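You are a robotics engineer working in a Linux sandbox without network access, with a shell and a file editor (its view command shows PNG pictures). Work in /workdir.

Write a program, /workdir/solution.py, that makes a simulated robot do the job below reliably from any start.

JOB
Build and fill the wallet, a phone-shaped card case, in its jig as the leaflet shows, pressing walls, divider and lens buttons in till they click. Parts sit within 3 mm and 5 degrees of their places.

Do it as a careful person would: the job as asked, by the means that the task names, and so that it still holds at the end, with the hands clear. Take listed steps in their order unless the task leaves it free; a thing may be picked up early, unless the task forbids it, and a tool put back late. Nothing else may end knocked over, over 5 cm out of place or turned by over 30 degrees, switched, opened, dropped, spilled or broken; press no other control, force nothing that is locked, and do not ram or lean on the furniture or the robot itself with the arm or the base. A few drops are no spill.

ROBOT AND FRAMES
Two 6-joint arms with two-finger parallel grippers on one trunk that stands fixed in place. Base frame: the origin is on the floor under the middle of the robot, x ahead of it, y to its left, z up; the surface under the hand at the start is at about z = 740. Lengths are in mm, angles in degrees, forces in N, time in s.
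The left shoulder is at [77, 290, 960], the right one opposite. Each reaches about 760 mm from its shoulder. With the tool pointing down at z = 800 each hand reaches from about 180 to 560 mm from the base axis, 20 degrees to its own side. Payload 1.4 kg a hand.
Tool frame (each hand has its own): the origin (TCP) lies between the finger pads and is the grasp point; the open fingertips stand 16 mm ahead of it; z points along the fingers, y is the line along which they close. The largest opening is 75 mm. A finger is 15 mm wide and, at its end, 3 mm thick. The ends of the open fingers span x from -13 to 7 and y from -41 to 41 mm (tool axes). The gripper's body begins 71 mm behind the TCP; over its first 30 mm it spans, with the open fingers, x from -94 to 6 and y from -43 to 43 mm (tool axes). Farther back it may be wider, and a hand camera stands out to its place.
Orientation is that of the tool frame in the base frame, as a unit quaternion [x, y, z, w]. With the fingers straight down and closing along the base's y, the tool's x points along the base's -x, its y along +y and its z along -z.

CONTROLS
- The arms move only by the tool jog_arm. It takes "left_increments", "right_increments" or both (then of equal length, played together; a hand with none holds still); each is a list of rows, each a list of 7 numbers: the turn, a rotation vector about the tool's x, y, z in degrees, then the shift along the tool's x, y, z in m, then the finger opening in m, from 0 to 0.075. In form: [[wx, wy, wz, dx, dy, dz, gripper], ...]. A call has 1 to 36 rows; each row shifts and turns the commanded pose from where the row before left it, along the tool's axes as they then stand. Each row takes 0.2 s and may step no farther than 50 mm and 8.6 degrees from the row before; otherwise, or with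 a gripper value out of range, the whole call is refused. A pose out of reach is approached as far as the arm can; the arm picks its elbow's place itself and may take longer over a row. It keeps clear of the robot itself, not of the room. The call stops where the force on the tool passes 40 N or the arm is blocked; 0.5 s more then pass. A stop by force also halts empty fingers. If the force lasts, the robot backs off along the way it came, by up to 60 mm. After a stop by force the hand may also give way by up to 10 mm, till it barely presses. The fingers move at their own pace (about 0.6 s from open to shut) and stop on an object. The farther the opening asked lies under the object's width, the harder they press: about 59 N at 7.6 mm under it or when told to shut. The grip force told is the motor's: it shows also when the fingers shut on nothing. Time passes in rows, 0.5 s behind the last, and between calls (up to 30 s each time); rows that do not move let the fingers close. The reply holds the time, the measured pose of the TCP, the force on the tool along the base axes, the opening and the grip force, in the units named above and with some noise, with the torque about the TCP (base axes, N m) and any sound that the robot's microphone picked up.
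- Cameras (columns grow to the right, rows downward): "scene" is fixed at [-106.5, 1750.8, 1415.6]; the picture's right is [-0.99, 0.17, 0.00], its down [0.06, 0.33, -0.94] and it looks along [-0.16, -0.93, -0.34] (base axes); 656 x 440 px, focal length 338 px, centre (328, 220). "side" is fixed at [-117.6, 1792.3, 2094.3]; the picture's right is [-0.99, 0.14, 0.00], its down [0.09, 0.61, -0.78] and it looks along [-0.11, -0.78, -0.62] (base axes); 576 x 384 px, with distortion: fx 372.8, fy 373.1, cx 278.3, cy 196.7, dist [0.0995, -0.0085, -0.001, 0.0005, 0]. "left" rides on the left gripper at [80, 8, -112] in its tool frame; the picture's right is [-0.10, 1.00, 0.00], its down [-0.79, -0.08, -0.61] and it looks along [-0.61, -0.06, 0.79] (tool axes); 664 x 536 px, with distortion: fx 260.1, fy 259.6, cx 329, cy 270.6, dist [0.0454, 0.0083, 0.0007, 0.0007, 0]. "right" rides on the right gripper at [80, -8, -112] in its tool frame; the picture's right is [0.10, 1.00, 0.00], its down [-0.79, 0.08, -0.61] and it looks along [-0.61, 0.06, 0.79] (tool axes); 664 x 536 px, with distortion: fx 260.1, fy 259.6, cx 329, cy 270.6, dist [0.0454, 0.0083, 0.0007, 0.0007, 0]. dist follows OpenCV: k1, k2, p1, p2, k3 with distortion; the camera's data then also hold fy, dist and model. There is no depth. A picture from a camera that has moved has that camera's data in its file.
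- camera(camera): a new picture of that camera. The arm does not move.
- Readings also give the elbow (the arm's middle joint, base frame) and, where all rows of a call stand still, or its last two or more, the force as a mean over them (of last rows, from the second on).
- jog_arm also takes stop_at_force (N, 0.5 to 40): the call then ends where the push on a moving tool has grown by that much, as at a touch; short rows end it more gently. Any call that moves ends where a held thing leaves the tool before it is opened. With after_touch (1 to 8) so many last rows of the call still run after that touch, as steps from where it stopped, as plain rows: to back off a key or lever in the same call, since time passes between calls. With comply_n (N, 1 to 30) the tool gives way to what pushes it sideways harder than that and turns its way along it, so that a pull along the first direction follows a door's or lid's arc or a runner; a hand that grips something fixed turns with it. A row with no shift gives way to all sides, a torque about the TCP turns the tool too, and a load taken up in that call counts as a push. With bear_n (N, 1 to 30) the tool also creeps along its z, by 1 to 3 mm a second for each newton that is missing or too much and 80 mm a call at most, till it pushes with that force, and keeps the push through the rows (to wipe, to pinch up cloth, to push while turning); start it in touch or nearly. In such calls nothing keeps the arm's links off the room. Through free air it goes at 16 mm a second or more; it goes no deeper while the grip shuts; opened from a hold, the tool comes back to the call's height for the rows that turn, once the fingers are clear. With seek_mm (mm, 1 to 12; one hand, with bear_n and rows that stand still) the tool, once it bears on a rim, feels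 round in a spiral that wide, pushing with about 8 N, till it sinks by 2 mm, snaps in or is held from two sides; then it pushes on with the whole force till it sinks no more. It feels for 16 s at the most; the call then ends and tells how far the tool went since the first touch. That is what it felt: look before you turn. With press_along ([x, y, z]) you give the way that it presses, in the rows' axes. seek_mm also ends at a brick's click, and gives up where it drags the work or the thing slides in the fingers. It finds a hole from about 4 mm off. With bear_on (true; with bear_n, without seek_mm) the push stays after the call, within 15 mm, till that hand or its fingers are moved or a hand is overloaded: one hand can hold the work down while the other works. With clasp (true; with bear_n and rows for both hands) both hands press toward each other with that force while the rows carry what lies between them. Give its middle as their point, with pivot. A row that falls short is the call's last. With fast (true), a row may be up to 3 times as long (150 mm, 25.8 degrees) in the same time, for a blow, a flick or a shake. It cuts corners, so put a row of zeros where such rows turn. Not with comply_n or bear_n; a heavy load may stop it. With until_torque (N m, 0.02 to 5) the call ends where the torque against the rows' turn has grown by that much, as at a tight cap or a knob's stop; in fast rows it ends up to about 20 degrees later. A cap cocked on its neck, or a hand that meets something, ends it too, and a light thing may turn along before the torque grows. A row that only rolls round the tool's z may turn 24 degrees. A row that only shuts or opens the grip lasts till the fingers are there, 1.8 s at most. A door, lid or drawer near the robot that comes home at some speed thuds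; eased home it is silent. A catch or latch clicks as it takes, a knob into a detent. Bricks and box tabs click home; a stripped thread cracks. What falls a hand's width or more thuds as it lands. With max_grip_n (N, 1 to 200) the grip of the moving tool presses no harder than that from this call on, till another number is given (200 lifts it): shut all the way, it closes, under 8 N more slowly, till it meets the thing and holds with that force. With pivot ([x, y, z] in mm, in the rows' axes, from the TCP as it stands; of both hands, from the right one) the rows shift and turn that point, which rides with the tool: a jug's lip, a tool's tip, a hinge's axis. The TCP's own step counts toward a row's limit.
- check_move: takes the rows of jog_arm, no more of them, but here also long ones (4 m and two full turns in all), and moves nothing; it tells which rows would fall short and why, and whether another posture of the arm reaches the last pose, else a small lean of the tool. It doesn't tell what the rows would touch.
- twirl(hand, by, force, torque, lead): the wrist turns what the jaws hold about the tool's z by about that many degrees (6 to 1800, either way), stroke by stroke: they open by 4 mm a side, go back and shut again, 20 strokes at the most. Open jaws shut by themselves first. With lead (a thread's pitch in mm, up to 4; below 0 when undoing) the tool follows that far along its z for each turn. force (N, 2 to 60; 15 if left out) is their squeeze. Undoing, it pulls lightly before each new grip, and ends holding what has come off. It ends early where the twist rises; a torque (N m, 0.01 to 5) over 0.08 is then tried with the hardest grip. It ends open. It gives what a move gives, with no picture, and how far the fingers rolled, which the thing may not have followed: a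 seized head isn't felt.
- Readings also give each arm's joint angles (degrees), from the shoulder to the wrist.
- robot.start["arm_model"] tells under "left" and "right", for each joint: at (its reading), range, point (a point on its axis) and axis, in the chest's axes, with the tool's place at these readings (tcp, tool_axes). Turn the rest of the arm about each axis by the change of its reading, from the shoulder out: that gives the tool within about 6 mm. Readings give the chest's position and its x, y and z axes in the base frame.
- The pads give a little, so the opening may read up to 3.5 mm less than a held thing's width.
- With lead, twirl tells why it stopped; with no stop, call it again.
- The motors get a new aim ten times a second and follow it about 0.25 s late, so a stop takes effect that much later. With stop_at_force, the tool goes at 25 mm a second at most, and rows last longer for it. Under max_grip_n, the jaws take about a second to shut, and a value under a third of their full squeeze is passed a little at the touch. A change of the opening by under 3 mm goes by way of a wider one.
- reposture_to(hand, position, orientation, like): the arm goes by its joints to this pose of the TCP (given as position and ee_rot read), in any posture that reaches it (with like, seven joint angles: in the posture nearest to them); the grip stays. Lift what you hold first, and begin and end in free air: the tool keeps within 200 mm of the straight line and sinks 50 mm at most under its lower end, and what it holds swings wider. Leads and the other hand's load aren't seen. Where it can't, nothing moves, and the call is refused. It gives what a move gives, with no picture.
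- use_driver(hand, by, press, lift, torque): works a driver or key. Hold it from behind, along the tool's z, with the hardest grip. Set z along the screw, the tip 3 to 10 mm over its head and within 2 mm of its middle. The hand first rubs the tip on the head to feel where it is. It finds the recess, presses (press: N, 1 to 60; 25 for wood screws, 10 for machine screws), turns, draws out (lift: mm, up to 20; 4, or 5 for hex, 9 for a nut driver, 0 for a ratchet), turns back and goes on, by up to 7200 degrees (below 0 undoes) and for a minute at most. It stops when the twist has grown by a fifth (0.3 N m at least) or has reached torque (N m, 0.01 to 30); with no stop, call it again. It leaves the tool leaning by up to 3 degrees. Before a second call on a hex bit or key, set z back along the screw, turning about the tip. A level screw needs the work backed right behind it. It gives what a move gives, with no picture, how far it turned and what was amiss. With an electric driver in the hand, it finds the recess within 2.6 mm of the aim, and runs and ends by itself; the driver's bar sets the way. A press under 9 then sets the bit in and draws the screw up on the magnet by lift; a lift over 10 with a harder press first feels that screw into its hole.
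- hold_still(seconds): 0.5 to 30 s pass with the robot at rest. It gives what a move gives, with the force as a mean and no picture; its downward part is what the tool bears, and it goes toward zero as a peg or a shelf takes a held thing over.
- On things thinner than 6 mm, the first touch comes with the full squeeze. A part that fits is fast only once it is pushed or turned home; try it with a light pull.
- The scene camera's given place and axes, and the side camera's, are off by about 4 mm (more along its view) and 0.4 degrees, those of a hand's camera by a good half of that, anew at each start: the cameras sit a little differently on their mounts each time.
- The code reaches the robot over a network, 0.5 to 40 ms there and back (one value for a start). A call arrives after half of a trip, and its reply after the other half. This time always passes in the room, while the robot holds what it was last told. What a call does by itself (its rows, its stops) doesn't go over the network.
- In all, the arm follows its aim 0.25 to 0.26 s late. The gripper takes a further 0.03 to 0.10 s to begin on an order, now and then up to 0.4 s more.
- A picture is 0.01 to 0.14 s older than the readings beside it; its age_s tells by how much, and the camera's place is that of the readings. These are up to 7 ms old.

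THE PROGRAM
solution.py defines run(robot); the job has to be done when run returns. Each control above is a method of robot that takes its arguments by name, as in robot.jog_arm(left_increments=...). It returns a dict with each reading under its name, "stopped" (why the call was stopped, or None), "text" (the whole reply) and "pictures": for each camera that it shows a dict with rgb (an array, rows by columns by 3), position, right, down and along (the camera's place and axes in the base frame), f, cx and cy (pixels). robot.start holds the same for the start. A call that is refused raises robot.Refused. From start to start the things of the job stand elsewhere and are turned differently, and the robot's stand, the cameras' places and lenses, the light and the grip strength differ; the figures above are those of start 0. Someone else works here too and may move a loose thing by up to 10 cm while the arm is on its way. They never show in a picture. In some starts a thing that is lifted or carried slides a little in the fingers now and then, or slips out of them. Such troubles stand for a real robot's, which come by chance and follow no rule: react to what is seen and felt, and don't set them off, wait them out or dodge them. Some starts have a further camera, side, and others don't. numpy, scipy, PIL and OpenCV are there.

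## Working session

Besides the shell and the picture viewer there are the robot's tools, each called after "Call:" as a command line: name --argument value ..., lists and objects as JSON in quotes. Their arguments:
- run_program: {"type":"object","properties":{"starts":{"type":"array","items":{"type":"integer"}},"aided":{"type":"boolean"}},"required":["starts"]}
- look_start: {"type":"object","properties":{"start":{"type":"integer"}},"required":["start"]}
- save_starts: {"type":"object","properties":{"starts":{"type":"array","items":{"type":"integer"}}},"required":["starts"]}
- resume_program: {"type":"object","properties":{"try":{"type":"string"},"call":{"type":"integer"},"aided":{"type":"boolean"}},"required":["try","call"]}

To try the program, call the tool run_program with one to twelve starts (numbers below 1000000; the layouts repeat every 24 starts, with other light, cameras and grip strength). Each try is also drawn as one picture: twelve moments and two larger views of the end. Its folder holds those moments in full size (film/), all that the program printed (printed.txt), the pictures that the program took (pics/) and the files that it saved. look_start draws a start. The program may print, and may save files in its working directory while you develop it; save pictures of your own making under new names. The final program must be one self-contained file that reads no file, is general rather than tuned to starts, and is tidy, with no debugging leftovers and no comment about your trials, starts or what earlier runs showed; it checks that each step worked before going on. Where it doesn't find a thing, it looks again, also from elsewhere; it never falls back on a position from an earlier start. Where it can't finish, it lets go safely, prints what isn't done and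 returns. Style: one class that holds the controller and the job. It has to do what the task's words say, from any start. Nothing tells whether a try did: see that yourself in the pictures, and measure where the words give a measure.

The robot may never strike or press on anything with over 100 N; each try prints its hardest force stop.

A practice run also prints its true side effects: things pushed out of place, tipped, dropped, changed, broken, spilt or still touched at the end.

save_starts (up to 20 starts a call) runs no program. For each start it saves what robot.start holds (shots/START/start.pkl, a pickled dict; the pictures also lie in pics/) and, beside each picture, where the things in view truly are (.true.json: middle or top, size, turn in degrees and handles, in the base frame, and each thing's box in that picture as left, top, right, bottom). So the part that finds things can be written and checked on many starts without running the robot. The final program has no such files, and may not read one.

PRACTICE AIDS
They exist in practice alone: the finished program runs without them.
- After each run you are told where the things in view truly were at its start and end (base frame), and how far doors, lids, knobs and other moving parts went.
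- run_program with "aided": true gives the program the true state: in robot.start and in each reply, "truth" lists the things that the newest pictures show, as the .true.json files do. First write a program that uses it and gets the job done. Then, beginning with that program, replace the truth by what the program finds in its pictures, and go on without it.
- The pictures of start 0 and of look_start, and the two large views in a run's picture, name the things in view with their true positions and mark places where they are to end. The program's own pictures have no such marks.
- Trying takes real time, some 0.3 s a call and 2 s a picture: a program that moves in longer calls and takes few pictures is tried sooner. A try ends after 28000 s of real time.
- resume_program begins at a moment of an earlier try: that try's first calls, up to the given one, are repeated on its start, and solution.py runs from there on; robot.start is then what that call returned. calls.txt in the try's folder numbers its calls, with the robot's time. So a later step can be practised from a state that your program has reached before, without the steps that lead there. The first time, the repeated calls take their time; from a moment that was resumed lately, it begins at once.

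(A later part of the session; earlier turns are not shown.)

```bash
cd /workdir && cat src/g_job.py
```

```text
    # ------------------------------------------------------------ touching down

    def height(self, arm, hold, goal):
        return (self.tool(arm) @ hold)[2, 3] - goal[2, 3]

    def steering(self, J, outward, clear):
        """The turn of one wrist joint that brings a part in to its goal once it has passed, 1 mm farther out, something
        that ends this high over the goal."""
        effect = outward @ J[:2]
        joint = 4 if abs(effect[4]) > abs(effect[3]) / 2.2 else 3
        return np.eye(6)[joint] * min(0, clear * effect[1] / J[2, 1] - 1) / effect[joint]

    def land(self, arm, hold, goal, within, newtons, passing=None):
        """Lines a frame on the tool up over a goal, lowers it there and presses. With the shoulder doing that alone,
        the other joints stay stuck and the tool keeps its course. Gives the aim that lifts it again."""
        within, point = np.r_[within[:2], 1, 1.5, 1.5, within[2]], hold[:3, 3]
        J, clear = self.jacobian(arm, point), passing[1] if passing else 0
        lift, steer = np.eye(6)[1] / J[2, 1], self.steering(J, *passing) if passing else np.zeros(6)

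        def miss():
            height = self.height(arm, hold, goal) + J[2] @ steer
            landing = nudge(self.tool(arm) @ hold, J @ (steer - height * lift))
            return np.abs(offset(inv(goal) @ landing, np.eye(4)) / within).max() + 9 * (not clear + 1 < height < clear + 11)

        self.converge(arm, miss, lambda: nudge(goal, J @ ((clear + 6) * lift - steer)) @ inv(hold), point, 20)
        above, height, press = arm.aim, self.height(arm, hold, goal), self.push(arm, newtons, point)
        start = above - np.sign(lift) * FRICTION
        past = start - (height - clear + 1 if passing else height / 2) * lift
        low = start - (height + J[2] @ steer) * lift + steer + np.sign(steer) * FRICTION
        self.jog(arm, [start, past] + [past, (past + low) / 2] * bool(passing) + [low, low + press / 2, low + press])
        heights = [np.inf, np.inf, self.height(arm, hold, goal)]
        while .6 < heights[-1] < heights[-3] - .4 and arm.aim_known:
            self.jog(arm, [arm.aim - 1.4 * lift] * 2)
            heights.append(self.height(arm, hold, goal))
        return above + np.sign(lift) * (FRICTION + .3)

    def press(self, arm, point, clicks):
        """Pushes harder with a point of the tool, by up to 6 N, till more than so many clicks have been heard."""
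        for _ in range(3):
            if self.clicks == clicks:
                self.jog(arm, [arm.aim + self.push(arm, 2, point)] * 2)

    def unload(self, arm):
        self.jog(arm, [arm.q + arm.lag] * 2)

    def rise(self, arm, mm=25):
        self.glide(arm, shift(z=mm) @ self.tool(arm), 5)

    # ------------------------------------------------------------ taking and putting

    def holding(self, arm, width):
        return width - 4 < arm.gap < width + 4 and arm.gap > 1.2

    def ease_shut(self, arm, opening, enough):
        for _ in range(4):
            if arm.gap > enough:
                self.set_opening(arm, opening, max_grip_n=6)

    def close_on(self, arm, part, grasp):
        """Shuts the fingers on a part, slowly. They centre and square it; the rest of its pose stays as it was."""
        part.landmark = part.on_stand = part.examined = False
        self.overview = []
        self.ease_shut(arm, grasp.width - 3, grasp.width + .5)
        if arm.gap < grasp.width - 2:
            return False
        d = offset(inv(self.tool(arm)) @ part.pose @ grasp.grip, grasp.hold @ grasp.grip)
        self.set_opening(arm, 0, max_grip_n=HANDLING[part.kind].grip)
        if not self.holding(arm, grasp.width):
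            return False
        arm.held, arm.grasp = part, grasp
        arm.hold = nudge(grasp.hold @ grasp.grip, d * (1, 0, 1, 0, 1, 0)) @ inv(grasp.grip)
        return True

    def respin(self, part, grasp, pose):
        """Of a part's equal poses, takes the one that this grasp at this tool pose means."""
        part.pose = min((part.pose @ spin for spin in spins(part)), key=lambda T: norm(offset(T, pose @ grasp.hold)[3:]))

    def take(self, part, way):
        """Picks a part up. False where it isn't where it was seen or the fingers miss it."""
        arm, grasp, flat = way.arm, way.grasp, HANDLING[part.kind].flat
        self.respin(part, grasp, way.take.pose)
        relative, arm.opening = inv(part.pose) @ way.take.pose, way.take.opening
        self.rest(self.other(arm))
        if not self.travel(arm, shift(z=18) @ way.take.pose):
            return False
        part.landmark = False
        if not self.confirm(part, self.look(arm)):
            return False
        part.landmark, pose, across = True, part.pose @ relative, (way.take.opening - grasp.width) / 5
        self.glide(arm, shift(z=4) @ pose, 5)
        self.look(arm)
        if flat and grasp.grip[2, 3] >= 0:
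            tips = grasp.hold @ grasp.grip
            self.land(arm, tips, shift(z=-.3) @ pose @ tips, (1.5, across, 2), 2)
        else:
            self.settle(arm, pose, np.r_[np.abs(pose[:2, :2]) @ (1.5, across), .6, 2, 2, 2])
        miss = offset(self.tool(arm) @ TIP, pose @ TIP)
        if norm(miss[:3]) < 4.5 and miss[2] < 1.1 and norm(miss[3:]) < 6 and self.close_on(arm, part, grasp):
            self.rise(arm, 22)
            return self.measure(arm)
        part.landmark = part.examined = False
        if flat and arm.gap < grasp.width - 2:
            self.rise(arm)
        else:
            self.let_go(arm, way.take.opening)
        return False

    def let_go(self, arm, opening):
        """Opens the fingers, a little at least, and rises. They may overshoot, and catch something on their way back."""
        arm.held = None
        self.set_opening(arm, max(opening, arm.gap + 5))
        if arm.squeeze > 4:
            self.set_opening(arm, arm.gap + 10)
        self.rise(arm)

    def still_held(self, arm):
        if not self.holding(arm, arm.grasp.width):
            part, arm.held = arm.held, None
            self.lose(part)
            self.set_opening(arm, 20)
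        return arm.held is not None

    def measure(self, arm, watched=False, doubtful=False):
        """Finds how the part lies in the fingers; False if it is gone. The hand's own camera can't tell a slide along
        its view. If watched, the other hand's camera looks for one; a small one counts only where the hold is doubtful."""
        part, views = arm.held, []
        if not self.still_held(arm):
            return False
        if watched:
            sights = [unit(self.tool(arm)[:3, 1] * side + (0, 0, .9)) for side in (-1, 1)]
            views = [self.inspect(middle(part), 190, [self.other(arm)], sights)]
        views = [view for view in views if view and view.trust > .4] + [self.look(arm)]
        axes, reaches = frame(R=self.tool(arm)[:3, :3]), (4, 3, 2, 1.5, 1.2, 1.2)
        fit = free = self.refit(part, views[-1:], stiffness(axes, (1.5, .4, .15), (.7, .4, .7)), reaches)
        if len(views) > 1:
            free = self.refit(part, views, stiffness(axes, (1.5, .4, 1.5), (.7, 3, .7)), reaches)
        if free.share < .45:
            free = max([free] + self.slipped(arm, views), key=lambda f: f.share - .15 * (f is not free))
        if free.share > .4 and (doubtful or not near(free.pose @ arm.grasp.grip, fit.pose @ arm.grasp.grip, 2.8, 2.5)):
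            fit = free
        if fit.share > .4:
            part.pose, arm.hold = fit.pose, inv(self.tool(arm)) @ fit.pose
        self.rest(self.other(arm))
        return self.still_held(arm)

    def slipped(self, arm, views):
        """Fits of the held part from poses to which it may have slid or swung between the pads."""
        part, tool = arm.held, self.tool(arm)
        belief = stiffness(frame(R=tool[:3, :3]), (4, .6, 3), (1.5, 6, 1.5))
        seeds = [tool @ TIP @ shift(x, 0, z) @ turn(y=swing) @ inv(TIP) @ arm.hold
                 for x, z, swing in itertools.product((-6, 0, 6), (0, 4), (-20, -8, 0, 8, 20))]
        return [fit_shape(part.shape, seed, views, self.things(part), (6, 4, 3, 2, 1.5, 1.2, 1.2), belief) for seed in seeds]

    def hand_over(self, way):
        """Passes the held part to the other hand. Gives the arm that holds it in the end, if any."""
        giver, taker, grasp = way.arm, self.other(way.arm), way.second
        part, taker.opening = giver.held, grasp.width + 14
        self.travel(giver, way.meeting @ inv(giver.hold))
        if not self.measure(giver):
            return None
        self.travel(taker, part.pose @ inv(grasp.hold) @ shift(z=-70))
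        for back in (30, 0):
            views = [self.look(giver), self.look(taker)]
            fit = self.refit(part, views, stiffness(frame(R=self.tool(giver)[:3, :3]), (2, .7, 2), (1, 3, 1)))
            if fit.share < .4 or not self.still_held(giver):
                self.rest(taker)
                return giver if giver.held else None
            part.pose, giver.hold = fit.pose, inv(self.tool(giver)) @ fit.pose
            self.glide(taker, part.pose @ inv(grasp.hold) @ shift(z=-back), 6)
        self.look(taker)
        self.settle(taker, part.pose @ inv(grasp.hold), np.array((1.2, 1.2, 1.2, 2, 2, 2)))
        giver.held = None
        if not self.close_on(taker, part, grasp):
            giver.held, taker.opening = part, grasp.width + 14
            giver, taker = taker, giver
        self.set_opening(giver, giver.gap + 14)
        self.glide(giver, self.tool(giver) @ shift(z=-60))
        self.rest(giver)
        return taker

    def fingers_below(self, arm):
        """How far the fingers reach below the held part's underside."""
        return max(0, -apply(inv(arm.hold), hand_points(arm.gap))[:, 2].min())

    def lower_in(self, arm, goal):
        """Lowers the held part into its seat at this goal, and clicks it in if it is made for that. False where it
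        meets the rim; it is then lifted again."""
        part, handling, clicks = arm.held, HANDLING[arm.held.kind], self.clicks
        above = self.land(arm, arm.hold, goal @ shift(z=handling.lead), handling.aim, handling.push, squeeze_past(part))
        if self.clicks == clicks:
            self.follow(part.host, [self.look(arm)])
        miss = misplaced(part, seat_of(part))
        aside, sunk = np.abs(miss[:2]).max(), handling.lead - miss[2]
        if handling.clicks:
            if aside < min(.8 + sunk, 2.5):
                self.press(arm, arm.hold[:3, 3], clicks)
            good = self.clicks > clicks and sunk > -1.5
        else:
            good = aside < 2 and sunk > 1.4 if part.kind == 'insert' else aside < 1.2 and abs(miss[5]) < 1
        self.jog(arm, [arm.q + arm.lag if good else above] * 2)
        return good

    def hover_over(self, arm, goal):
        """Holds a thin part just over its seat at this goal, with the fingers clear of everything."""
        handling = HANDLING[arm.held.kind]
        pose = shift(z=handling.lead + self.fingers_below(arm)) @ goal @ inv(arm.hold)
        return self.settle(arm, pose, np.r_[handling.aim[:2], 1, 2, 2, handling.aim[2]], arm.hold, 40)

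    def put(self, arm, put):
        """Puts the held part in its seat. False where it doesn't go in; it is then still held, unless it was lost."""
        part, handling = arm.held, HANDLING[arm.held.kind]
        spin = inv(seat_of(part)) @ put.goal
        self.travel(arm, shift(z=handling.lead + 14) @ put.goal @ inv(arm.hold))
        for attempt, aside in enumerate(SEARCH):
            if not (self.measure(arm, True, attempt > 0) if attempt % 4 == 0 else self.still_held(arm)):
                return False
            if attempt == 0:
                self.follow(part.host, [self.look(arm)])
            goal = seat_of(part) @ spin
            if handling.flat:
                good = self.hover_over(arm, goal)
            else:
                good = self.lower_in(arm, goal if part.kind == 'cover' else goal @ shift(*aside))
            if good and self.still_held(arm):
                self.let_go(arm, put.opening)
                part.pose = seat_of(part) @ spin
                return True
        self.rise(arm, 15)
        return False

    def set_down(self, arm, put):
        """Sets the held part down on a free spot."""
        part = arm.held
        self.travel(arm, shift(z=14) @ put.goal @ inv(arm.hold))
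        if self.measure(arm):
            self.land(arm, arm.hold, shift(z=self.fingers_below(arm)) @ put.goal, (3, 3, 5), 1)
            self.unload(arm)
            self.let_go(arm, put.opening)
            part.pose = put.goal

    def lay_aside(self, arm):
        """Sets the held part down wherever that is easiest."""
        part, grasp = arm.held, Record(hold=arm.hold, width=arm.grasp.width)
        put = self.best_putting(part, grasp, self.puttings(part, arm, grasp, self.spots(part)))
        if put.cost < np.inf:
            self.set_down(arm, put)
        else:
            self.let_go(arm, arm.gap + 10)

    def touch(self, part, grips, opening, within, newtons):
        """Sets the fingertips down in the handiest of these grips. Gives the arm, and the grip in its tool's frame."""
        options = []
        for arm, grip, tilt in itertools.product(self.arms, grips, (0, -7.5, 7.5, 15, 22.5, 30)):
            pose = grip @ leaning(tilt)
            cramped = self.room(apply(shift(z=1) @ pose, hand_points(opening)), self.things(part)) < 0
            options.append((awkward(pose) + self.strain(arm, pose) + (tilt / 15) ** 2 + 20 * cramped, arm, grip, pose))
        _, arm, grip, pose = min(options, key=lambda option: option[0])
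        arm.opening, tips = opening, inv(pose) @ grip
        self.rest(self.other(arm))
        self.travel(arm, shift(z=12) @ pose)
        self.look(arm)
        self.land(arm, tips, grip, within, newtons)
        return arm, tips

    def rub(self, part, stroke):
        """Presses lightly on a part with shut fingertips and draws it by a stroke (x, y)."""
        top = apply(part.pose, (0, 0, 4 if part.kind == 'cover' else part.shape.hi[2]))
        arm, tips = self.touch(part, [shift(*top) @ turn(z=angle) for angle in range(0, 360, 45)], 0., (2, 2, 5), 1.5)
        J = self.jacobian(arm, tips[:3, 3])
        move = np.linalg.solve(J, np.r_[stroke, 0, 0, 0, 0])
        move += np.degrees(unit(stroke) @ J[:2]) * 1.2 / 1000 / SPRING + np.tanh(move / .05) * FRICTION / 2
        self.jog(arm, [arm.aim + share * move for share in (.4, .6, .8, 1, 1)])
        self.unload(arm)
        self.rise(arm)

    def tuck(self, part, miss, axis):
        """Closes the fingers across a pocket along one of its axes, which pushes a sim or the pin off the rim. They
        pass over a sim that is in, and stop short of gripping the pin."""
        width, centre = (part.shape.hi - part.shape.lo)[axis], np.r_[miss[:2] / 2, POCKET]
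        end = width + .8 if part.kind == 'pin' else width - 2.5
        if part.kind == 'pin':
            centre[axis] = (part.shape.hi + part.shape.lo)[axis] / 2 - .4 * np.sign(miss[axis])
        grips = [seat_of(part) @ shift(*centre) @ turn(z=90 * (axis - 1) + flip) for flip in (0, 180)]
        arm, _ = self.touch(part, grips, max(width + 2 * abs(miss[axis]) + 2, end + 4), (1.5, .5, 1.5), 1)
        self.ease_shut(arm, end, end + .6)
        if arm.squeeze > 3:
            self.unload(arm)
            self.let_go(arm, 0)
        else:
            self.rise(arm)

    def press_home(self, part, firmly):
        """Presses on a part that should be clicked in; on the cover, where that lies over it."""
        covers = [other for other in self.parts if other.kind == 'cover' and other.done and part.kind != 'lens']
        top = np.r_[part.pose[:2, 3], apply(covers[0].pose, (0, 0, 4))[2] if covers else part.pose[2, 3] + part.shape.hi[2]]
        turns, clicks = range(0, 360, 45 if covers or part.kind == 'lens' else 180), self.clicks
        arm, tips = self.touch(part, [shift(*top) @ turn(z=heading(part.pose) + angle) for angle in turns], 0., (2, 1, 5), 2)
        if firmly:
            self.press(arm, tips[:3, 3], clicks)
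        self.unload(arm)
        self.rise(arm)

    # ------------------------------------------------------------ the job

    def sight(self, part):
        """How far a part that was let go is off its seat; None where it isn't near."""
        part.landmark, views = False, self.close_ups(middle(part), 160)
        self.follow(part.host, views)
        free = ((2, 2, .3), (1, 1, 3)) if part.kind in ('sim', 'pin') else ((2, 2, 1), 3)
        seeds = [seat_of(part) @ shift(x, y) for x, y in ((0, 0), (3, 3), (-3, 3), (3, -3), (-3, -3))]
        fit = max((fit_shape(part.shape, seed, views, self.things(part), REACHES, stiffness(seed, *free)) for seed in seeds),
                  key=lambda f: f.share * f.count ** .25)
        if fit.share < .45:
            self.lose(part)
            return None
        part.pose = fit.pose
        return misplaced(part, seat_of(part))

    def seated(self, part, patience):
        """Checks by sight that a loose-fitting part sits in its seat, and moves it there if it is close. A sim or
        the pin may lie with an edge on its pocket's rim, which shows only by its being off the middle."""
        (mm, degrees), tucked = HANDLING[part.kind].fit, np.zeros(2)
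        for attempt in range(6):
            miss = self.sight(part)
            if miss is None or norm(miss[:3]) > (4.5 if part.kind in ('sim', 'pin') else 9):
                return False
            sits = norm(miss[:3]) < mm and norm(miss[3:]) < degrees
            excess = np.abs(miss[:2]) + (0, .1 * abs(miss[5])) - (.75, .5) - np.minimum(.3 * tucked + .1 * patience, .55)
            if sits and (excess.max() < 0 or part.kind not in ('sim', 'pin')):
                part.pose = seat_of(part) @ shift(*miss[:2]) @ turn(z=miss[5])
                return True
            if attempt == 5 or part.kind not in ('sim', 'pin', 'card', 'cover'):
                break
            if part.kind in ('sim', 'pin'):
                tucked[excess.argmax()] += 1
                self.tuck(part, miss, excess.argmax())
            else:
                self.rub(part, -seat_of(part)[:2, :2] @ miss[:2])
        return False

    def secure(self):
        """A clicked part pops loose at a light knock from the side. For each pop, the parts are pressed till one clicks
        again; where none does, they are looked at, and one that is out of its seat is to be put in anew."""
        covered = any(part.kind == 'cover' and part.done for part in self.parts)
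        fast = [part for part in self.parts if part.done and HANDLING[part.kind].clicks]
        for attempt, part in itertools.product(range(5), sorted(fast[::-1], key=lambda part: part.kind == 'lens')):
            if self.clicks - self.pops >= sum(other.done for other in fast):
                return
            if attempt == 2 and (part.kind == 'lens' or not covered):
                part.done = part.landmark = self.seated(part, 0)
            elif part.done and not (covered and part.name == 'divider'):
                self.press_home(part, attempt % 2)

    def park(self, part):
        if self.examine(part):
            way = self.plan_parking(part)
            if way.cost == np.inf:
                part.examined = False
            elif self.take(part, way):
                self.set_down(way.arm, way.put)

    def install(self, part):
        for attempt in range(10):
            if not self.examine(part):
                return False
            way = self.plan_to_seat(part)
            if way.cost == np.inf:
                self.park(part)
            elif way.take.blockers + way.put.blockers:
                self.park((way.take.blockers + way.put.blockers)[0])
            elif self.take(part, way):
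                arm = self.hand_over(way) if way.second else way.arm
                if arm and (arm is not way.arm) == bool(way.second) and self.put(arm, way.put):
                    part.done = part.landmark = HANDLING[part.kind].clicks or self.seated(part, attempt)
                    if part.done:
                        return True
                elif arm and arm.held:
                    self.lay_aside(arm)
        return False

    def prepare(self):
        if not all(self.find_board(arm) for arm in self.arms):
            return False
        for arm in self.arms:
            self.calibrate(arm)
        self.take_stock()
        return True

    def work(self):
        if not self.prepare():
            print('Not done: the parts board was not found.')
            return
        for _ in range(2 * len(self.parts)):
            waiting = [part for part in self.parts if not part.done]
            if not waiting or not self.install(waiting[0]):
                break
            self.secure()
        for arm in self.arms:
            self.rest(arm)
        missing = [part.name for part in self.parts if not part.done]
        print('Not done: ' + ', '.join(missing) if missing else 'The wallet is built and filled.')
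```

```bash
cd /workdir && cat src/e_ctrl.py
```

```text
# ---------------------------------------------------------------- the controller

class WalletBuilder:
    """Two arms, what is known about them and the parts, and the job."""

    def __init__(self, robot):
        self.robot, self.clicks, self.pops = robot, 0, 0
        self.arms = [Record(name=name, side=side, own=slice(first, first + len(ARM_DOUBT)), q=None, pull=np.zeros(6),
                            lag=np.zeros(6), opening=75., held=None, aim_known=False)
                     for name, side, first in (('left', 1, 3), ('right', -1, 3 + len(ARM_DOUBT)))]
        self.errors = np.r_[450, 0, -90, np.zeros(2 * len(ARM_DOUBT))]
        self.doubt = np.diag(np.r_[300, 300, 90, ARM_DOUBT, ARM_DOUBT] ** 2)
        self.note(robot.start)
        for arm in self.arms:
            arm.aim, read = arm.q, make_view(robot.start['pictures'][arm.name]).read
            arm.mount = arm.given_mount = inv(arm_frames(arm.side, arm.q)[-1]) @ read
        self.board = Record(shape=board_shape(), pose=np.eye(4))
        self.back = Record(name='back', shape=back_shape(), pose=np.eye(4), seat=np.eye(4), done=True)
        self.parts, self.scenery, self.overview = make_parts(self.back), [], []

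    # ------------------------------------------------------------ where the hands are

    def listen(self, reply):
        """Counts the parts that were heard to click in and to pop loose."""
        heard = ' '.join(line for line in reply.get('text', '').splitlines() if line.startswith('heard'))
        self.clicks += heard.count('snap') + heard.count('click')
        self.pops += heard.count('pop')
        return reply

    def note(self, reply):
        """Takes over a reply's readings."""
        self.reply = self.listen(reply)
        for arm in self.arms:
            self.note_joints(arm, read_joints(arm.side, reply[arm.name + '_joint angles'], reply[arm.name + '_position']))
            arm.gap, arm.squeeze = reply[arm.name + '_finger_gap'], reply[arm.name + '_finger_force']
        self.carry()

    def note_joints(self, arm, q):
        """The farther an arm has moved, the less is left of what was learnt about it on the spot."""
        if arm.q is not None:
            moved = np.maximum(np.abs(q - arm.q) - .1, 0)
            kept, k = np.exp(-(moved + moved.mean()) / 60), np.arange(len(self.errors))[arm.own][PLAY]
            self.errors[k] *= kept
            self.doubt[k] *= kept[:, None]
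            self.doubt[:, k] *= kept
            self.doubt[k, k] += ARM_DOUBT[PLAY] ** 2 * (1 - kept ** 2)
        arm.q = q

    def carry(self):
        for arm in self.arms:
            if arm.held:
                arm.held.pose = self.tool(arm) @ arm.hold

    def other(self, arm):
        return self.arms[arm is self.arms[0]]

    def board_pose(self, errors=None):
        x, y, angle = (self.errors if errors is None else errors)[:3]
        return frame((x, y, 0), rot((0, 0, angle)))

    def tool(self, arm, q=None, errors=None):
        """Where the tool truly is at the joint readings q."""
        q, errors = arm.q if q is None else q, self.errors if errors is None else errors
        own = errors[arm.own]
        return inv(self.board_pose(errors)) @ shift(*own[-3:]) @ arm_frames(arm.side, q + joint_error(own, q, arm.pull))[-1]

    def joints(self, arm, pose):
        """The joint readings at which the tool truly has this pose."""
        own = self.errors[arm.own]
        true = arm_joints(arm.side, shift(*-own[-3:]) @ self.board_pose() @ pose)
        return true - joint_error(own, true - joint_error(own, true, arm.pull), arm.pull)

    def jacobian(self, arm, point):
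        return np.kron(np.eye(2), self.board_pose()[:3, :3].T) @ arm_jacobian(arm.side, arm.q, point)

    # ------------------------------------------------------------ looking

    def things(self, but=None):
        return [self.board, self.back] + [part for part in self.parts if part.pose is not None and part is not but]

    def picture(self, arm):
        view = make_view(self.listen(self.robot.camera(camera=arm.name))['pictures'][arm.name])
        view.pose = self.tool(arm) @ arm.mount
        for hand in self.arms:
            hide_hand(view, inv(self.tool(hand)) @ view.pose, hand.gap, hand is arm)
        return view

    def look(self, arm):
        view = self.picture(arm)
        self.locate(arm, view)
        return view

    def sensitivity(self, arm):
        """How the camera's pose changes with each of the errors."""
        camera, H = self.tool(arm) @ arm.mount, np.zeros((6, len(self.errors)))
        for k in (0, 1, 2, *np.arange(len(self.errors))[arm.own]):
            H[:, k] = offset(self.tool(arm, errors=self.errors + .01 * np.eye(len(self.errors))[k]) @ arm.mount, camera) / .01
        return H

    def marks(self):
        return [self.board, self.back] + [part for part in self.parts if part.landmark]

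    def locate(self, arm, view, start=None):
        """Finds from the board's edges where the camera was, and learns from that how the joints err."""
        guess, H = self.tool(arm) @ arm.mount, self.sensitivity(arm)
        upset = np.zeros(len(self.errors))
        upset[:3], upset[np.arange(len(self.errors))[arm.own][PLAY]] = (4, 4, 1), .5
        best = None
        for doubt in (self.doubt, self.doubt + np.diag(upset ** 2)):
            spread = H @ doubt @ H.T + np.diag([.2 ** 2] * 3 + [.05 ** 2] * 3)
            found = search_camera(view, guess if start is None else start, guess, spread, self.marks(), self.things())
            if best is None or found.trust > best[0].trust + .1:
                best = found, doubt, spread
            if best[0].trust > .6:
                break
        found, doubt, spread = best
        view.pose, view.trust = guess, found.trust
        if found.trust > .4:
            gain = doubt @ H.T @ np.linalg.inv(spread)
            self.doubt = doubt - gain @ (spread - np.linalg.inv(found.weight)) @ gain.T
            for _ in range(3):
                self.errors = self.errors + gain @ offset(found.pose, self.tool(arm) @ arm.mount)
            view.pose = found.pose
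            self.carry()

    def search_table(self, arm, view):
        """Locates a view by searching the whole table for the board."""
        guess, spread, best = view.pose, np.diag((12., 12, 12, 3, 3, 2)) ** 2, Record(trust=0.)
        for moved in search_board(view, self.things()):
            start = inv(moved) @ guess
            best = max(best, search_camera(view, start, start, spread, self.marks(), self.things()), key=lambda v: v.trust)
            if best.trust > .6:
                break
        if best.trust > .5:
            H, d = self.sensitivity(arm), offset(best.pose, guess)
            if d @ np.linalg.solve(H @ self.doubt @ H.T + np.eye(6), d) > 30 or self.doubt[0, 0] > 1e4:
                board = self.board_pose() @ guess @ inv(best.pose)
                self.errors[:3] = *board[:2, 3], heading(board)
                self.doubt[:3], self.doubt[:, :3] = 0, 0
                self.doubt[:3, :3] = np.diag((25., 25, 4)) ** 2
            self.locate(arm, view, best.pose)
        return view.trust > .5

    def find_board(self, arm):
        """Looks for the board from high above, from one place after another."""
        arm.opening = arm.opening if arm.held else 10.
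        self.rest(self.other(arm))
        for x, y, angle in ((400, 90, 0), (350, 200, -25), (420, 0, 0), (300, 120, 0), (400, 300, 20)):
            self.travel(arm, inv(self.board_pose()) @ shift(x, y * arm.side, 985) @ turn(z=angle * arm.side) @ DOWN)
            if self.search_table(arm, self.picture(arm)):
                return True
        return False

    def calibrate(self, arm):
        """Finds the fingertips in the hand's camera, against the white back."""
        arm.opening = 60.
        self.rest(self.other(arm))
        self.travel(arm, shift(-12, -10, 805) @ turn(z=90) @ turn(y=-15) @ DOWN)
        shots = [(self.look(arm), arm.gap)]
        self.set_opening(arm, 10)
        shots.append((self.picture(arm), arm.gap))
        arm.mount, share = fit_mount(arm.given_mount, shots)
        self.locate(arm, shots[1][0])
        return share

    def inspect(self, point, distance, arms=None, sights=((0, 0, 1),), unlike=()):
        """Looks at a point from about this far and from one of the directions sights, but unlike the views given."""
        options = []
        for arm, angle, tilt, aside in itertools.product(arms or self.arms, range(-30, 211, 30), range(-15, 61, 15), (-.5, 0, .5)):
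            spot = apply(arm.mount, distance * unit(np.array((aside, -.42, 1))))
            pose = shift(*point) @ turn(z=angle) @ turn(y=-tilt) @ DOWN @ shift(*-spot)
            sight = unit((pose @ arm.mount)[:3, 3] - point)
            cost = 12 * (1 - (np.array(sights) @ sight).max()) + abs(aside) + np.abs(self.joints(arm, pose) - arm.q).max() / 100
            cost += sum(6 * max(0, 1 - norm(sight - unit(view.pose[:3, 3] - point)) / .6) for view in unlike)
            options.append((cost + self.strain(arm, pose), arm, pose))
        for cost, arm, pose in sorted(options, key=lambda option: option[0]):
            points, other = apply(pose, self.body(arm, 10)), self.other(arm)
            if cost == np.inf or points[:, 2].min() < 782 or self.room(points, self.scenery) < 15:
                continue
            if in_trunk(apply(self.board_pose(), np.linspace((pose @ arm.mount)[:3, 3], point - (0, 30, 0), 20))):
                continue
            if other.held and min(self.arms_apart(arm, q) for q in self.route(arm, pose)[::-2]) < 30:
                continue
            if not other.held:
                self.rest(other)
            arm.opening = 10.
            self.travel(arm, pose)
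            return self.look(arm)
        return self.inspect(point, distance * 1.2, arms, sights, unlike) if distance < 450 else None

    def refit(self, part, views, belief, reaches=REACHES):
        """Fits a part to the views about its known pose."""
        return fit_shape(part.shape, part.pose, views, self.things(part), reaches, belief)

    def follow(self, host, views):
        """Refits a part that bears others. It has some play, and takes them along."""
        fit = self.refit(host, views, stiffness(host.pose, (.6, .6, .02), (1e-3, 1e-3, .3)), (2.5, 1.8, 1.3, 1.2))
        if fit.share > .4:
            moved = fit.pose @ inv(host.pose)
            for thing in [host] + [p for p in self.parts if p.done and (p.host is host or host is self.back)]:
                thing.pose = moved @ thing.pose

    # ------------------------------------------------------------ moving

    def jog(self, arm, aims, **options):
        """Sends the arm's aim through these joint angles, a row or more for each. False where it was stopped."""
        rows, last = [], arm_frames(arm.side, arm.aim)[-1]
        for aim in aims:
            arm.aim = np.clip(aim, *JOINT_RANGE.T)
            pose = arm_frames(arm.side, arm.aim)[-1]
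            step, last = inv(last) @ pose, pose
            spin, n = rotvec(step), int(max(norm(step[:3, 3]) / 45, norm(rotvec(step)) / 8)) + 1
            rows += [[*spin / n, *step[:3, 3] @ rot(spin * i / n) / n / 1000, arm.opening / 1000] for i in range(n)]
        for first in range(0, len(rows), 36):
            self.note(self.robot.jog_arm(**{arm.name + '_increments': np.array(rows[first:first + 36]).tolist()}, **options))
            if self.reply['stopped'] or 'short by' in self.reply['text']:
                arm.aim, arm.pull, arm.aim_known = arm.q, np.zeros(6), False
                return False
        return True

    def drive(self, arm, path):
        """Moves through joint readings in free air, leading each joint by the friction that holds it back."""
        q, aims = arm.q, [arm.aim]
        for goal in path:
            moves = np.abs(goal - q) > .1
            q, arm.pull = np.where(moves, goal, q), np.where(moves, np.sign(goal - q), arm.pull)
            aims.append(np.where(moves, q + arm.pull * FRICTION + arm.lag, aims[-1]))
        return self.jog(arm, aims[1:] + aims[-1:])

    def line(self, arm, start, end, step):
        """Joint readings along a straight line, step mm apart."""
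        d = offset(end, start)
        n = int(max(norm(d[:3]), 5 * norm(d[3:])) / step) + 1
        return [self.joints(arm, nudge(start, d * (i + 1) / n)) for i in range(n)]

    def glide(self, arm, pose, step=8.):
        return self.drive(arm, self.line(arm, self.tool(arm), pose, step))

    def route(self, arm, pose):
        """Joint readings for the way to a pose: up, over everything, and down."""
        start, goal, points = self.tool(arm), self.joints(arm, pose), self.body(arm)
        n = int(max(np.abs(goal - arm.q).max() / 7.5, norm(pose[:3, 3] - start[:3, 3]) / 40)) + 1
        over = [self.tool(arm, arm.q + (goal - arm.q) * i / n) for i in range(n + 1)]
        over = [shift(z=max(0, SAFE_Z - apply(T, points)[:, 2].min())) @ T for T in over]
        path = [self.joints(arm, T) for T in over]
        for i, T in enumerate(over[1:-1], 1):
            while meets_trunk(arm.side, path[i]) and T[2, 3] < 900:
                T = shift(z=15) @ T
                path[i] = self.joints(arm, T)
        return self.line(arm, start, over[0], 15) + path + path[-1:] + self.line(arm, over[-1], pose, 15)

    def travel(self, arm, pose):
        if not arm.aim_known:
            self.fix_aim(arm)
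        return self.drive(arm, self.route(arm, pose))

    def fix_aim(self, arm):
        """Steps are told from the last aim, which a stop leaves unknown; a move to a given pose sets it again."""
        low = apply(self.tool(arm), self.body(arm))[:, 2].min()
        if low < SAFE_Z:
            self.glide(arm, shift(z=SAFE_Z - low) @ self.tool(arm))
        pose = arm_frames(arm.side, arm.q)[-1]
        try:
            aim, arm.aim_known = arm.q, True
            self.note(self.robot.reposture_to(hand=arm.name, position=pose[:3, 3].tolist(),
                                              orientation=Rotation.from_matrix(pose[:3, :3]).as_quat().tolist(),
                                              like=list(self.reply[arm.name + '_joint angles'])))
            arm.aim = aim
        except self.robot.Refused:
            arm.aim_known = False

    def rest(self, arm):
        pose = inv(self.board_pose()) @ shift(250, 340 * arm.side, 960) @ DOWN
        if not near(self.tool(arm), pose, 40, 20):
            self.travel(arm, pose)

    def rock(self, arm, pose, point):
        """Goes exactly to a pose nearby. The joints stick and slip, so they are rocked to rest, in the way that
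        moves this point of the tool least."""
        signs = np.array(list(itertools.product((-1, 1), repeat=6)))
        sway = signs * (.3 * FRICTION + .25) @ self.jacobian(arm, point).T * (1, 1, 2, 1, 1, 1)
        swing, arm.pull = signs[norm(sway).argmin()] * (FRICTION + .25), np.zeros(6)
        goal = self.joints(arm, pose)
        rocking = [swing * size * (-1) ** (i // 2) for i, size in enumerate(np.linspace(1.4, .5, 8))]
        if self.jog(arm, [goal + arm.lag + d for d in rocking + [0]]):
            arm.lag = np.clip(arm.lag + .3 * np.clip(goal - arm.q, -.6, .6), -1.5, 1.5)

    def converge(self, arm, miss, pose, point, tries):
        """Rocks toward pose() till a picture confirms that miss() is under 1; it asks a little less with each try."""
        for attempt in range(tries):
            if miss() < 1 + attempt / tries / 2:
                self.look(arm)
                if miss() < 1 + attempt / tries / 2:
                    return True
            self.rock(arm, pose(), point)
        self.look(arm)
        return miss() < 2

    def settle(self, arm, pose, within, hold=TIP, tries=24):
        """Brings the tool to a pose, a frame on it within so many mm along the board's axes and degrees about them."""
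        return self.converge(arm, lambda: np.abs(offset(self.tool(arm) @ hold, pose @ hold) / within).max(),
                             lambda: pose, hold[:3, 3], tries)

    def set_opening(self, arm, opening, **options):
        arm.opening = float(np.clip(opening, 0, 75))
        return self.jog(arm, [arm.aim], **options)

    def push(self, arm, newtons, point):
        """What to add to the aim for a point of the tool to press straight down with this force."""
        return -np.degrees(self.jacobian(arm, point)[2]) * newtons / 1000 / SPRING

    # ------------------------------------------------------------ keeping clear

    def body(self, arm, gap=None):
        """Points on the hand and on what it holds, in the tool's frame."""
        points = hand_points(arm.gap if gap is None else gap)
        return points if arm.held is None else np.vstack([points, apply(arm.hold, arm.held.shape.points[::6])])

    def room(self, points, things):
        """How far these points stay from the table and from these things."""
        return min([points[:, 2].min() - TABLE_Z, 15.]
                   + [clearance(thing.shape, apply(inv(thing.pose), points)).min() for thing in things])

    def arms_apart(self, arm, q):
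        """How far an arm at the joint readings q stays from the other one."""
        other, to_board = self.other(arm), inv(self.board_pose())
        hands = apply(self.tool(arm, q), hand_points(10)), apply(self.tool(other), self.body(other))
        links = apply(to_board, arm_spine(arm.side, q)), apply(to_board, arm_spine(other.side, other.q))
        return min(apart(*hands), apart(hands[0], links[1]) - 45, apart(links[0], hands[1]) - 45, apart(*links) - 90)

    def strain(self, arm, pose):
        """How unwelcome a tool pose is to the arm; infinite where it can't get there or 25 mm above."""
        low = self.joints(arm, pose)
        if joint_room(low) < 2.5:
            return np.inf
        room = min(joint_room(low), joint_room(self.joints(arm, shift(z=25) @ pose)))
        return np.inf if room < 2.5 or meets_trunk(arm.side, low) else 30 / room
```

```bash
cd /workdir && cat src/f_find.py src/f_plan.py
```

```text
    # ------------------------------------------------------------ finding the parts

    def identify(self, part, pose, views):
        """The best fit of a part about a pose, over the ways that it may be rolled there."""
        centre, others = (part.shape.lo + part.shape.hi) / 2, self.things(part)
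        rolls = {'strip': (0, -30, 30, -90, 90, 180), 'lens': (0, -30, 30)}.get(part.kind, (0,))
        seeds = [pose @ shift(*centre) @ turn(x=roll) @ shift(*-centre) for roll in rolls]
        seeds += [resting(part.shape, seed, others, {'strip': (0, .4), 'lens': (0, 0)}.get(part.kind, (.6, .4))) for seed in seeds]
        seeds += [part.pose] if part.pose is not None else []
        fits = [fit_shape(part.shape, seed, views, others, (6, 4, 3, 2, 1.5, 1.2, 1.2),
                          stiffness(seed, (4, 4, 3), (8, 8 if part.kind == 'lens' else 5, 5))) for seed in seeds]
        best = max(fits, key=lambda fit: fit.share * fit.count ** .25)
        rested = resting(part.shape, best.pose, others, (0, .1) if part.kind == 'strip' else (.1, .1))
        fit = fit_shape(part.shape, rested, views, others, (2, 1.5, 1.2), stiffness(np.eye(4), (2, 2, .05), (.2, .2, 3)))
        return fit if fit.share > best.share - .1 else best

    def find(self, part, views, x=(-440, 440), y=(TABLE_EDGE, 230), tries=4):
        """The best fit of a part to what the views show in a region; its merit tells how sure that is."""
        views = [view for view in views if view and view.trust > .4]
        comparisons = [compare(view, self.things(part), self.scenery) for view in views]
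        attitudes = {'lens': ((0, 1), (55, .9), (100, .6)), 'end': ((0, 1), (180, .8))}.get(part.kind, ((0, 1),))
        places = sorted([(score * likely, pose) for roll, likely in attitudes for score, pose in
                         search_shape(part.shape, turn(x=roll), comparisons, x, y, (747, 754, 761))], key=lambda place: -place[0])
        centre, best, tried = (part.shape.lo + part.shape.hi) / 2, Record(merit=0.), []
        taken = [middle(other) for other in self.things(part)[2:] if other.kind == part.kind == 'lens'] + part.not_at
        for score, pose in places:
            spot = apply(pose, centre)
            if len(tried) == tries or score < best.merit:
                break
            if any(norm((spot - other)[:2]) < 11 for other in taken) or any(near(pose, other, 8, 30) for other in tried):
                continue
            tried.append(pose)
            showing = [view for view in views if shows(view, project(view, spot))]
            fit = self.identify(part, pose, sorted(showing, key=lambda view: norm(view.pose[:3, 3] - spot))[:3])
            fit.score, fit.merit = score, score * min(1, fit.share / .7) ** 2
            best = max(best, fit, key=lambda f: f.merit)
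        return best

    def survey(self):
        """Views of the whole table from above."""
        if not self.overview:
            self.overview = [self.inspect(np.array((x * side, y, 750.)), 280)
                             for side in (-1, 1) for x, y in ((90, -105), (280, -105), (280, 75), (90, 75))]
        return self.overview

    def take_stock(self):
        """Finds the leaflet and the parts that lie about, the large ones first."""
        views = [view for view in self.survey() if view and view.trust > .4]
        pose = search_leaflet([compare(view, self.things(), []) for view in views])
        self.scenery = [] if pose is None else [Record(shape=leaflet_shape(), pose=pose)]
        for part in sorted(self.parts, key=lambda part: (part.kind != 'end', -part.shape.hi[0])):
            if part.pose is None:
                fit = self.find(part, views)
                part.pose = fit.pose if fit.merit > .1 else None

    def lose(self, part):
        """Forgets where a part is."""
        part.last_place = part.last_place if part.pose is None else middle(part)
        part.pose, self.overview = None, []
        part.on_stand = part.landmark = part.examined = part.done = False

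    def search(self, part):
        """Looks for a part round the place where it was last known, then all over the table."""
        fit, place, part.last_place = Record(merit=0.), part.last_place, None
        if place is not None:
            views = [self.inspect(np.r_[place[:2] + (x, 0), 750], 260) for x in (-60, 60)]
            fit = self.find(part, views, place[0] + (-170, 170), np.maximum(place[1] + (-170, 170), TABLE_EDGE))
        if fit.merit < .45:
            fit = max(fit, self.find(part, self.survey()), key=lambda f: f.merit)
        part.pose = fit.pose if fit.merit > .05 else None

    def close_ups(self, place, distance=180):
        views = [self.inspect(place, distance)]
        return [view for view in views + [self.inspect(place, distance, unlike=[v for v in views if v])] if view and view.trust > .4]

    def examine(self, part):
        """Makes sure of a loose part's pose from two sides, close up."""
        for attempt in range(6):
            if part.on_stand or part.examined:
                return True
            if part.pose is None:
                self.search(part)
            if part.pose is None:
                self.overview, part.not_at = [], []
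                continue
            place, reach = middle(part), np.array((-1, 1)) * (norm(part.shape.hi - part.shape.lo) / 2 + 30)
            fit = self.find(part, self.close_ups(place), place[0] + reach, place[1] + reach)
            if fit.merit > (.14 if part.kind == 'lens' else .3):
                part.pose, part.examined, part.not_at = fit.pose, True, []
            else:
                if not part.not_at:
                    self.lose(part)
                part.pose, part.not_at = None, part.not_at + [place]
        return part.examined

    def confirm(self, part, view):
        """Checks in a new view that a part is where it was, and refines that."""
        free = ((2, 2, .1), (.2, .2, 3)) if part.on_stand else ((2, 2, .2), (.7, .7, 2))
        fit = self.refit(part, [view], stiffness(frame(R=part.pose[:3, :3] if part.on_stand else np.eye(3)), *free))
        if fit.share < .4:
            self.lose(part)
            return False
        part.pose = fit.pose
        return True

    # ------------------------------------------------------------ choosing how to take a part

    def loose(self, but):
        return [part for part in self.things(but)[2:] if not (part.on_stand or part.done)]

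    def crowding(self, part, pose, width, spares, swept=None):
        """What it costs that the hand comes down to this pose, the best opening for it, and the loose parts that are
        in the way of the hand or of the points swept."""
        loose, best = self.loose(part), (np.inf, width + spares[-1], [])
        fixed = [thing for thing in self.things(part) + self.scenery if not any(thing is other for other in loose)]
        for spare in spares:
            points = apply(pose, hand_points(min(width + spare, 75)))
            fingers, body = points[:-len(BODY_POINTS)], points[-len(BODY_POINTS):]
            fingers = np.vstack([fingers, fingers + (0, 0, 3), fingers + (0, 0, 8)])
            room = min(self.room(fingers, fixed), self.room(body, fixed) - 8)
            if room > -1.2:
                fingers = fingers if swept is None else np.vstack([fingers, swept])
                blockers = [other for other in loose
                            if clearance(other.shape, apply(inv(other.pose), np.vstack([fingers, body])), 3).min() < 2.5]
                cost = 4 * max(0, 1 - room / 2) ** 2 + 12 * len(blockers) + (spares[0] - spare) / 4
                best = min(best, (cost, min(width + spare, 75), blockers), key=lambda choice: choice[0])
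        return best

    def swept(self, part, pose):
        """Points in the space that a part needs to rise from a pose."""
        points = apply(pose, part.shape.points)
        inner = (points + points.mean(0)) / 2
        return np.vstack([p + (0, 0, z) for p in (points, inner, (points + inner) / 2) for z in (3, 7, 12)])

    def takings(self, part, arm, grasp):
        """The poses in which the arm could take the part with this grasp, cheapest first."""
        found = []
        for spin, (twist, cost) in itertools.product(spins(part), twists(part)):
            pose = part.pose @ spin @ grasp.grip @ twist @ grasp.hand
            cost += awkward(pose)
            if cost < 6 + min([c for c, _ in found], default=20):
                found.append((cost + self.strain(arm, pose), pose))
        return sorted([f for f in found if f[0] < np.inf], key=lambda f: f[0])[:4]

    def puttings(self, part, arm, grasp, goals):
        """The goals at which the arm could put the part with this grasp, cheapest first."""
        found = []
        for goal in (goal @ spin for goal in goals for spin in spins(part)):
            cost = awkward(goal @ inv(grasp.hold))
            if cost < np.inf:
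                found.append((cost + self.strain(arm, goal @ inv(grasp.hold)), goal))
        return sorted([f for f in found if f[0] < np.inf], key=lambda f: f[0])[:4]

    def best_taking(self, part, grasp, takings):
        best = Record(cost=np.inf)
        for cost, pose in takings:
            if cost < best.cost:
                more, opening, blockers = self.crowding(part, pose, grasp.width, (13, 7), self.swept(part, part.pose))
                if cost + more < best.cost:
                    best = Record(cost=cost + more, pose=pose, opening=opening, blockers=blockers)
        return best

    def best_putting(self, part, grasp, puttings):
        best, handling = Record(cost=np.inf), HANDLING[part.kind]
        for cost, goal in puttings:
            if cost < best.cost:
                drop = handling.lead + .2 - grasp.grip[2, 3] if handling.flat else 0
                more, opening, blockers = self.crowding(part, shift(z=drop) @ goal @ inv(grasp.hold), grasp.width,
                                                        (6,) if handling.flat else (9, 5, 3.5), self.swept(part, goal))
                if cost + more < best.cost:
                    best = Record(cost=cost + more, goal=goal, opening=opening, blockers=blockers)
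        return best

    def plan(self, part, goals):
        """The best way for one arm to take a part and put it at one of the goals."""
        options = []
        for arm, grasp in itertools.product(self.arms, grasps(part)):
            puttings = self.puttings(part, arm, grasp, goals)
            takings = puttings and self.takings(part, arm, grasp)
            if takings:
                options.append((grasp.cost + takings[0][0] + puttings[0][0], arm, grasp, takings, puttings))
        best = Record(cost=np.inf)
        for least, arm, grasp, takings, puttings in sorted(options, key=lambda option: option[0])[:80]:
            if least < best.cost:
                take, put = self.best_taking(part, grasp, takings), self.best_putting(part, grasp, puttings)
                if grasp.cost + take.cost + put.cost < best.cost:
                    best = Record(cost=grasp.cost + take.cost + put.cost, arm=arm, grasp=grasp, take=take, put=put, second=None)
        return best

    def meeting(self, arm, first, second):
        """The cost and the pose of the part at which an arm can best pass it from its grasp to the other arm's."""
        hands = [inv(grasp.hold) for grasp in (first, second)]
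        giver, taker = (apply(hand, hand_points(grasp.width + 14)) for hand, grasp in zip(hands, (first, second)))
        n = len(BODY_POINTS)
        if apart(giver, taker) < 9 or min(apart(giver[-n:], taker), apart(giver, taker[-n:])) < 24:
            return np.inf, None
        up, across = -unit(hands[0][:3, 2] + hands[1][:3, 2]), unit(hands[1][:3, 2] - hands[0][:3, 2]) * arm.side
        level = frame(R=np.array([np.cross(across, up), across, up])) @ shift(*-(hands[0] @ TIP)[:3, 3])
        options = []
        for x, angle, tilt in itertools.product((350, 420), (-40, -20, 0, 20, 40), (-20, 0, 20)):
            pose = inv(self.board_pose()) @ shift(x, 0, 830) @ turn(y=-tilt) @ turn(z=angle) @ level
            options.append((self.strain(arm, pose @ hands[0]) + self.strain(self.other(arm), pose @ hands[1])
                            + (angle / 40) ** 2 + (tilt / 20) ** 2, pose))
        return min(options, key=lambda option: option[0])

    def plan_hand_over(self, part, goals):
        """The best way for one arm to take a part and for the other to take it over and put it at one of the goals."""
        best = Record(cost=np.inf)
        for arm in self.arms if part.kind == 'strip' else ():
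            lists = []
            for hand, choose, poses in ((arm, self.best_taking, self.takings), (self.other(arm), self.best_putting, self.puttings)):
                found = [(g, poses(part, hand, g, *[goals] * (hand is not arm))) for g in grasps(part)]
                found = sorted([(g, p) for g, p in found if p], key=lambda f: f[0].cost + f[1][0][0])[:30]
                lists.append([(g, choose(part, g, p)) for g, p in found])
            pairs = [(first.cost + take.cost + second.cost + put.cost + 6, first, take, second, put)
                     for (first, take), (second, put) in itertools.product(*lists)]
            for cost, first, take, second, put in sorted(pairs, key=lambda pair: pair[0]):
                if cost + 1 >= best.cost:
                    break
                for spin in spins(part):
                    turned = Record(**{**vars(second), 'grip': spin @ second.grip, 'hold': second.hold @ inv(spin)})
                    more, pose = self.meeting(arm, first, turned)
                    if cost + more < best.cost:
                        best = Record(cost=cost + more, arm=arm, grasp=first, take=take, second=turned, meeting=pose,
                                      put=Record(**{**vars(put), 'goal': put.goal @ inv(spin)}))
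        return best

    def plan_to_seat(self, part):
        way = self.plan(part, [seat_of(part)])
        return way if way.cost < 25 else min(way, self.plan_hand_over(part, [seat_of(part)]), key=lambda w: w.cost)

    def spots(self, part):
        """Free, level places near both arms where a part could be set down, some for each way that it may be turned."""
        pitch, grid = 3., level_grid((-330, 330), (-240, 130), 3., BOARD_Z)
        ground = heights(grid.reshape(-1, 3), self.things(part) + self.scenery).reshape(grid.shape[:2]).astype(np.float32)
        base = apply(self.board_pose(), grid)
        level = (cv2.morphologyEx(ground, cv2.MORPH_GRADIENT, np.ones((3, 3))) < .5) & (ground < BOARD_Z + .5)
        level &= (base[..., 0] > 215) & ((np.abs(grid[..., 0]) > 100) | (np.abs(grid[..., 1]) > 55))
        free = cv2.distanceTransform(np.pad(level, 1).astype(np.uint8), cv2.DIST_L2, 3)[1:-1, 1:-1] * pitch
        order = np.argsort(norm(base[..., :2] - (370, 0)).ravel() - 4 * np.minimum(free, 25).ravel())
        order = order[free.ravel()[order] > 8][::3]
        attitudes = [np.eye(4), turn(x=90)] if part.kind in ('strip', 'lens') and lean(part.pose) > 50 else [np.eye(4)]
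        found = []
        for attitude, angle in itertools.product(attitudes, range(0, 360, 30)):
            pose, taken = turn(z=angle) @ attitude @ shift(*-(part.shape.lo + part.shape.hi) / 2), []
            outline = apply(pose, part.shape.points[::3])[:, :2]
            for place in grid.reshape(-1, 3)[order]:
                i, j = np.clip(((outline + place[:2] - grid[0, 0, :2]) / pitch).round().astype(int), 0, (219, 123)).T
                if free[j, i].min() > 8 and all(norm(place - other) > 90 for other in taken):
                    taken.append(place)
                    found.append(resting(part.shape, shift(*place) @ pose, [self.board], (.5 * (part.kind == 'end'), 0)))
                if len(taken) == 2:
                    break
        return found

    def plan_parking(self, part):
        """The best way to set a part down elsewhere so that it can go on to its seat from there."""
        spots, here, best = self.spots(part), (part.pose, part.on_stand), Record(cost=np.inf)
        for _ in range(10):
            way = self.plan(part, spots)
            if way.cost >= best.cost:
                break
            spots = [spot for spot in spots if not any(near(spot @ spin, way.put.goal, 60, 10) for spin in spins(part))]
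            part.pose, part.on_stand = way.put.goal, False
            onward = self.plan_to_seat(part).cost
            part.pose, part.on_stand = here
            way.cost += min(onward, 60)
            best = min(best, way, key=lambda w: w.cost)
            if onward < 25:
                break
        return best
```

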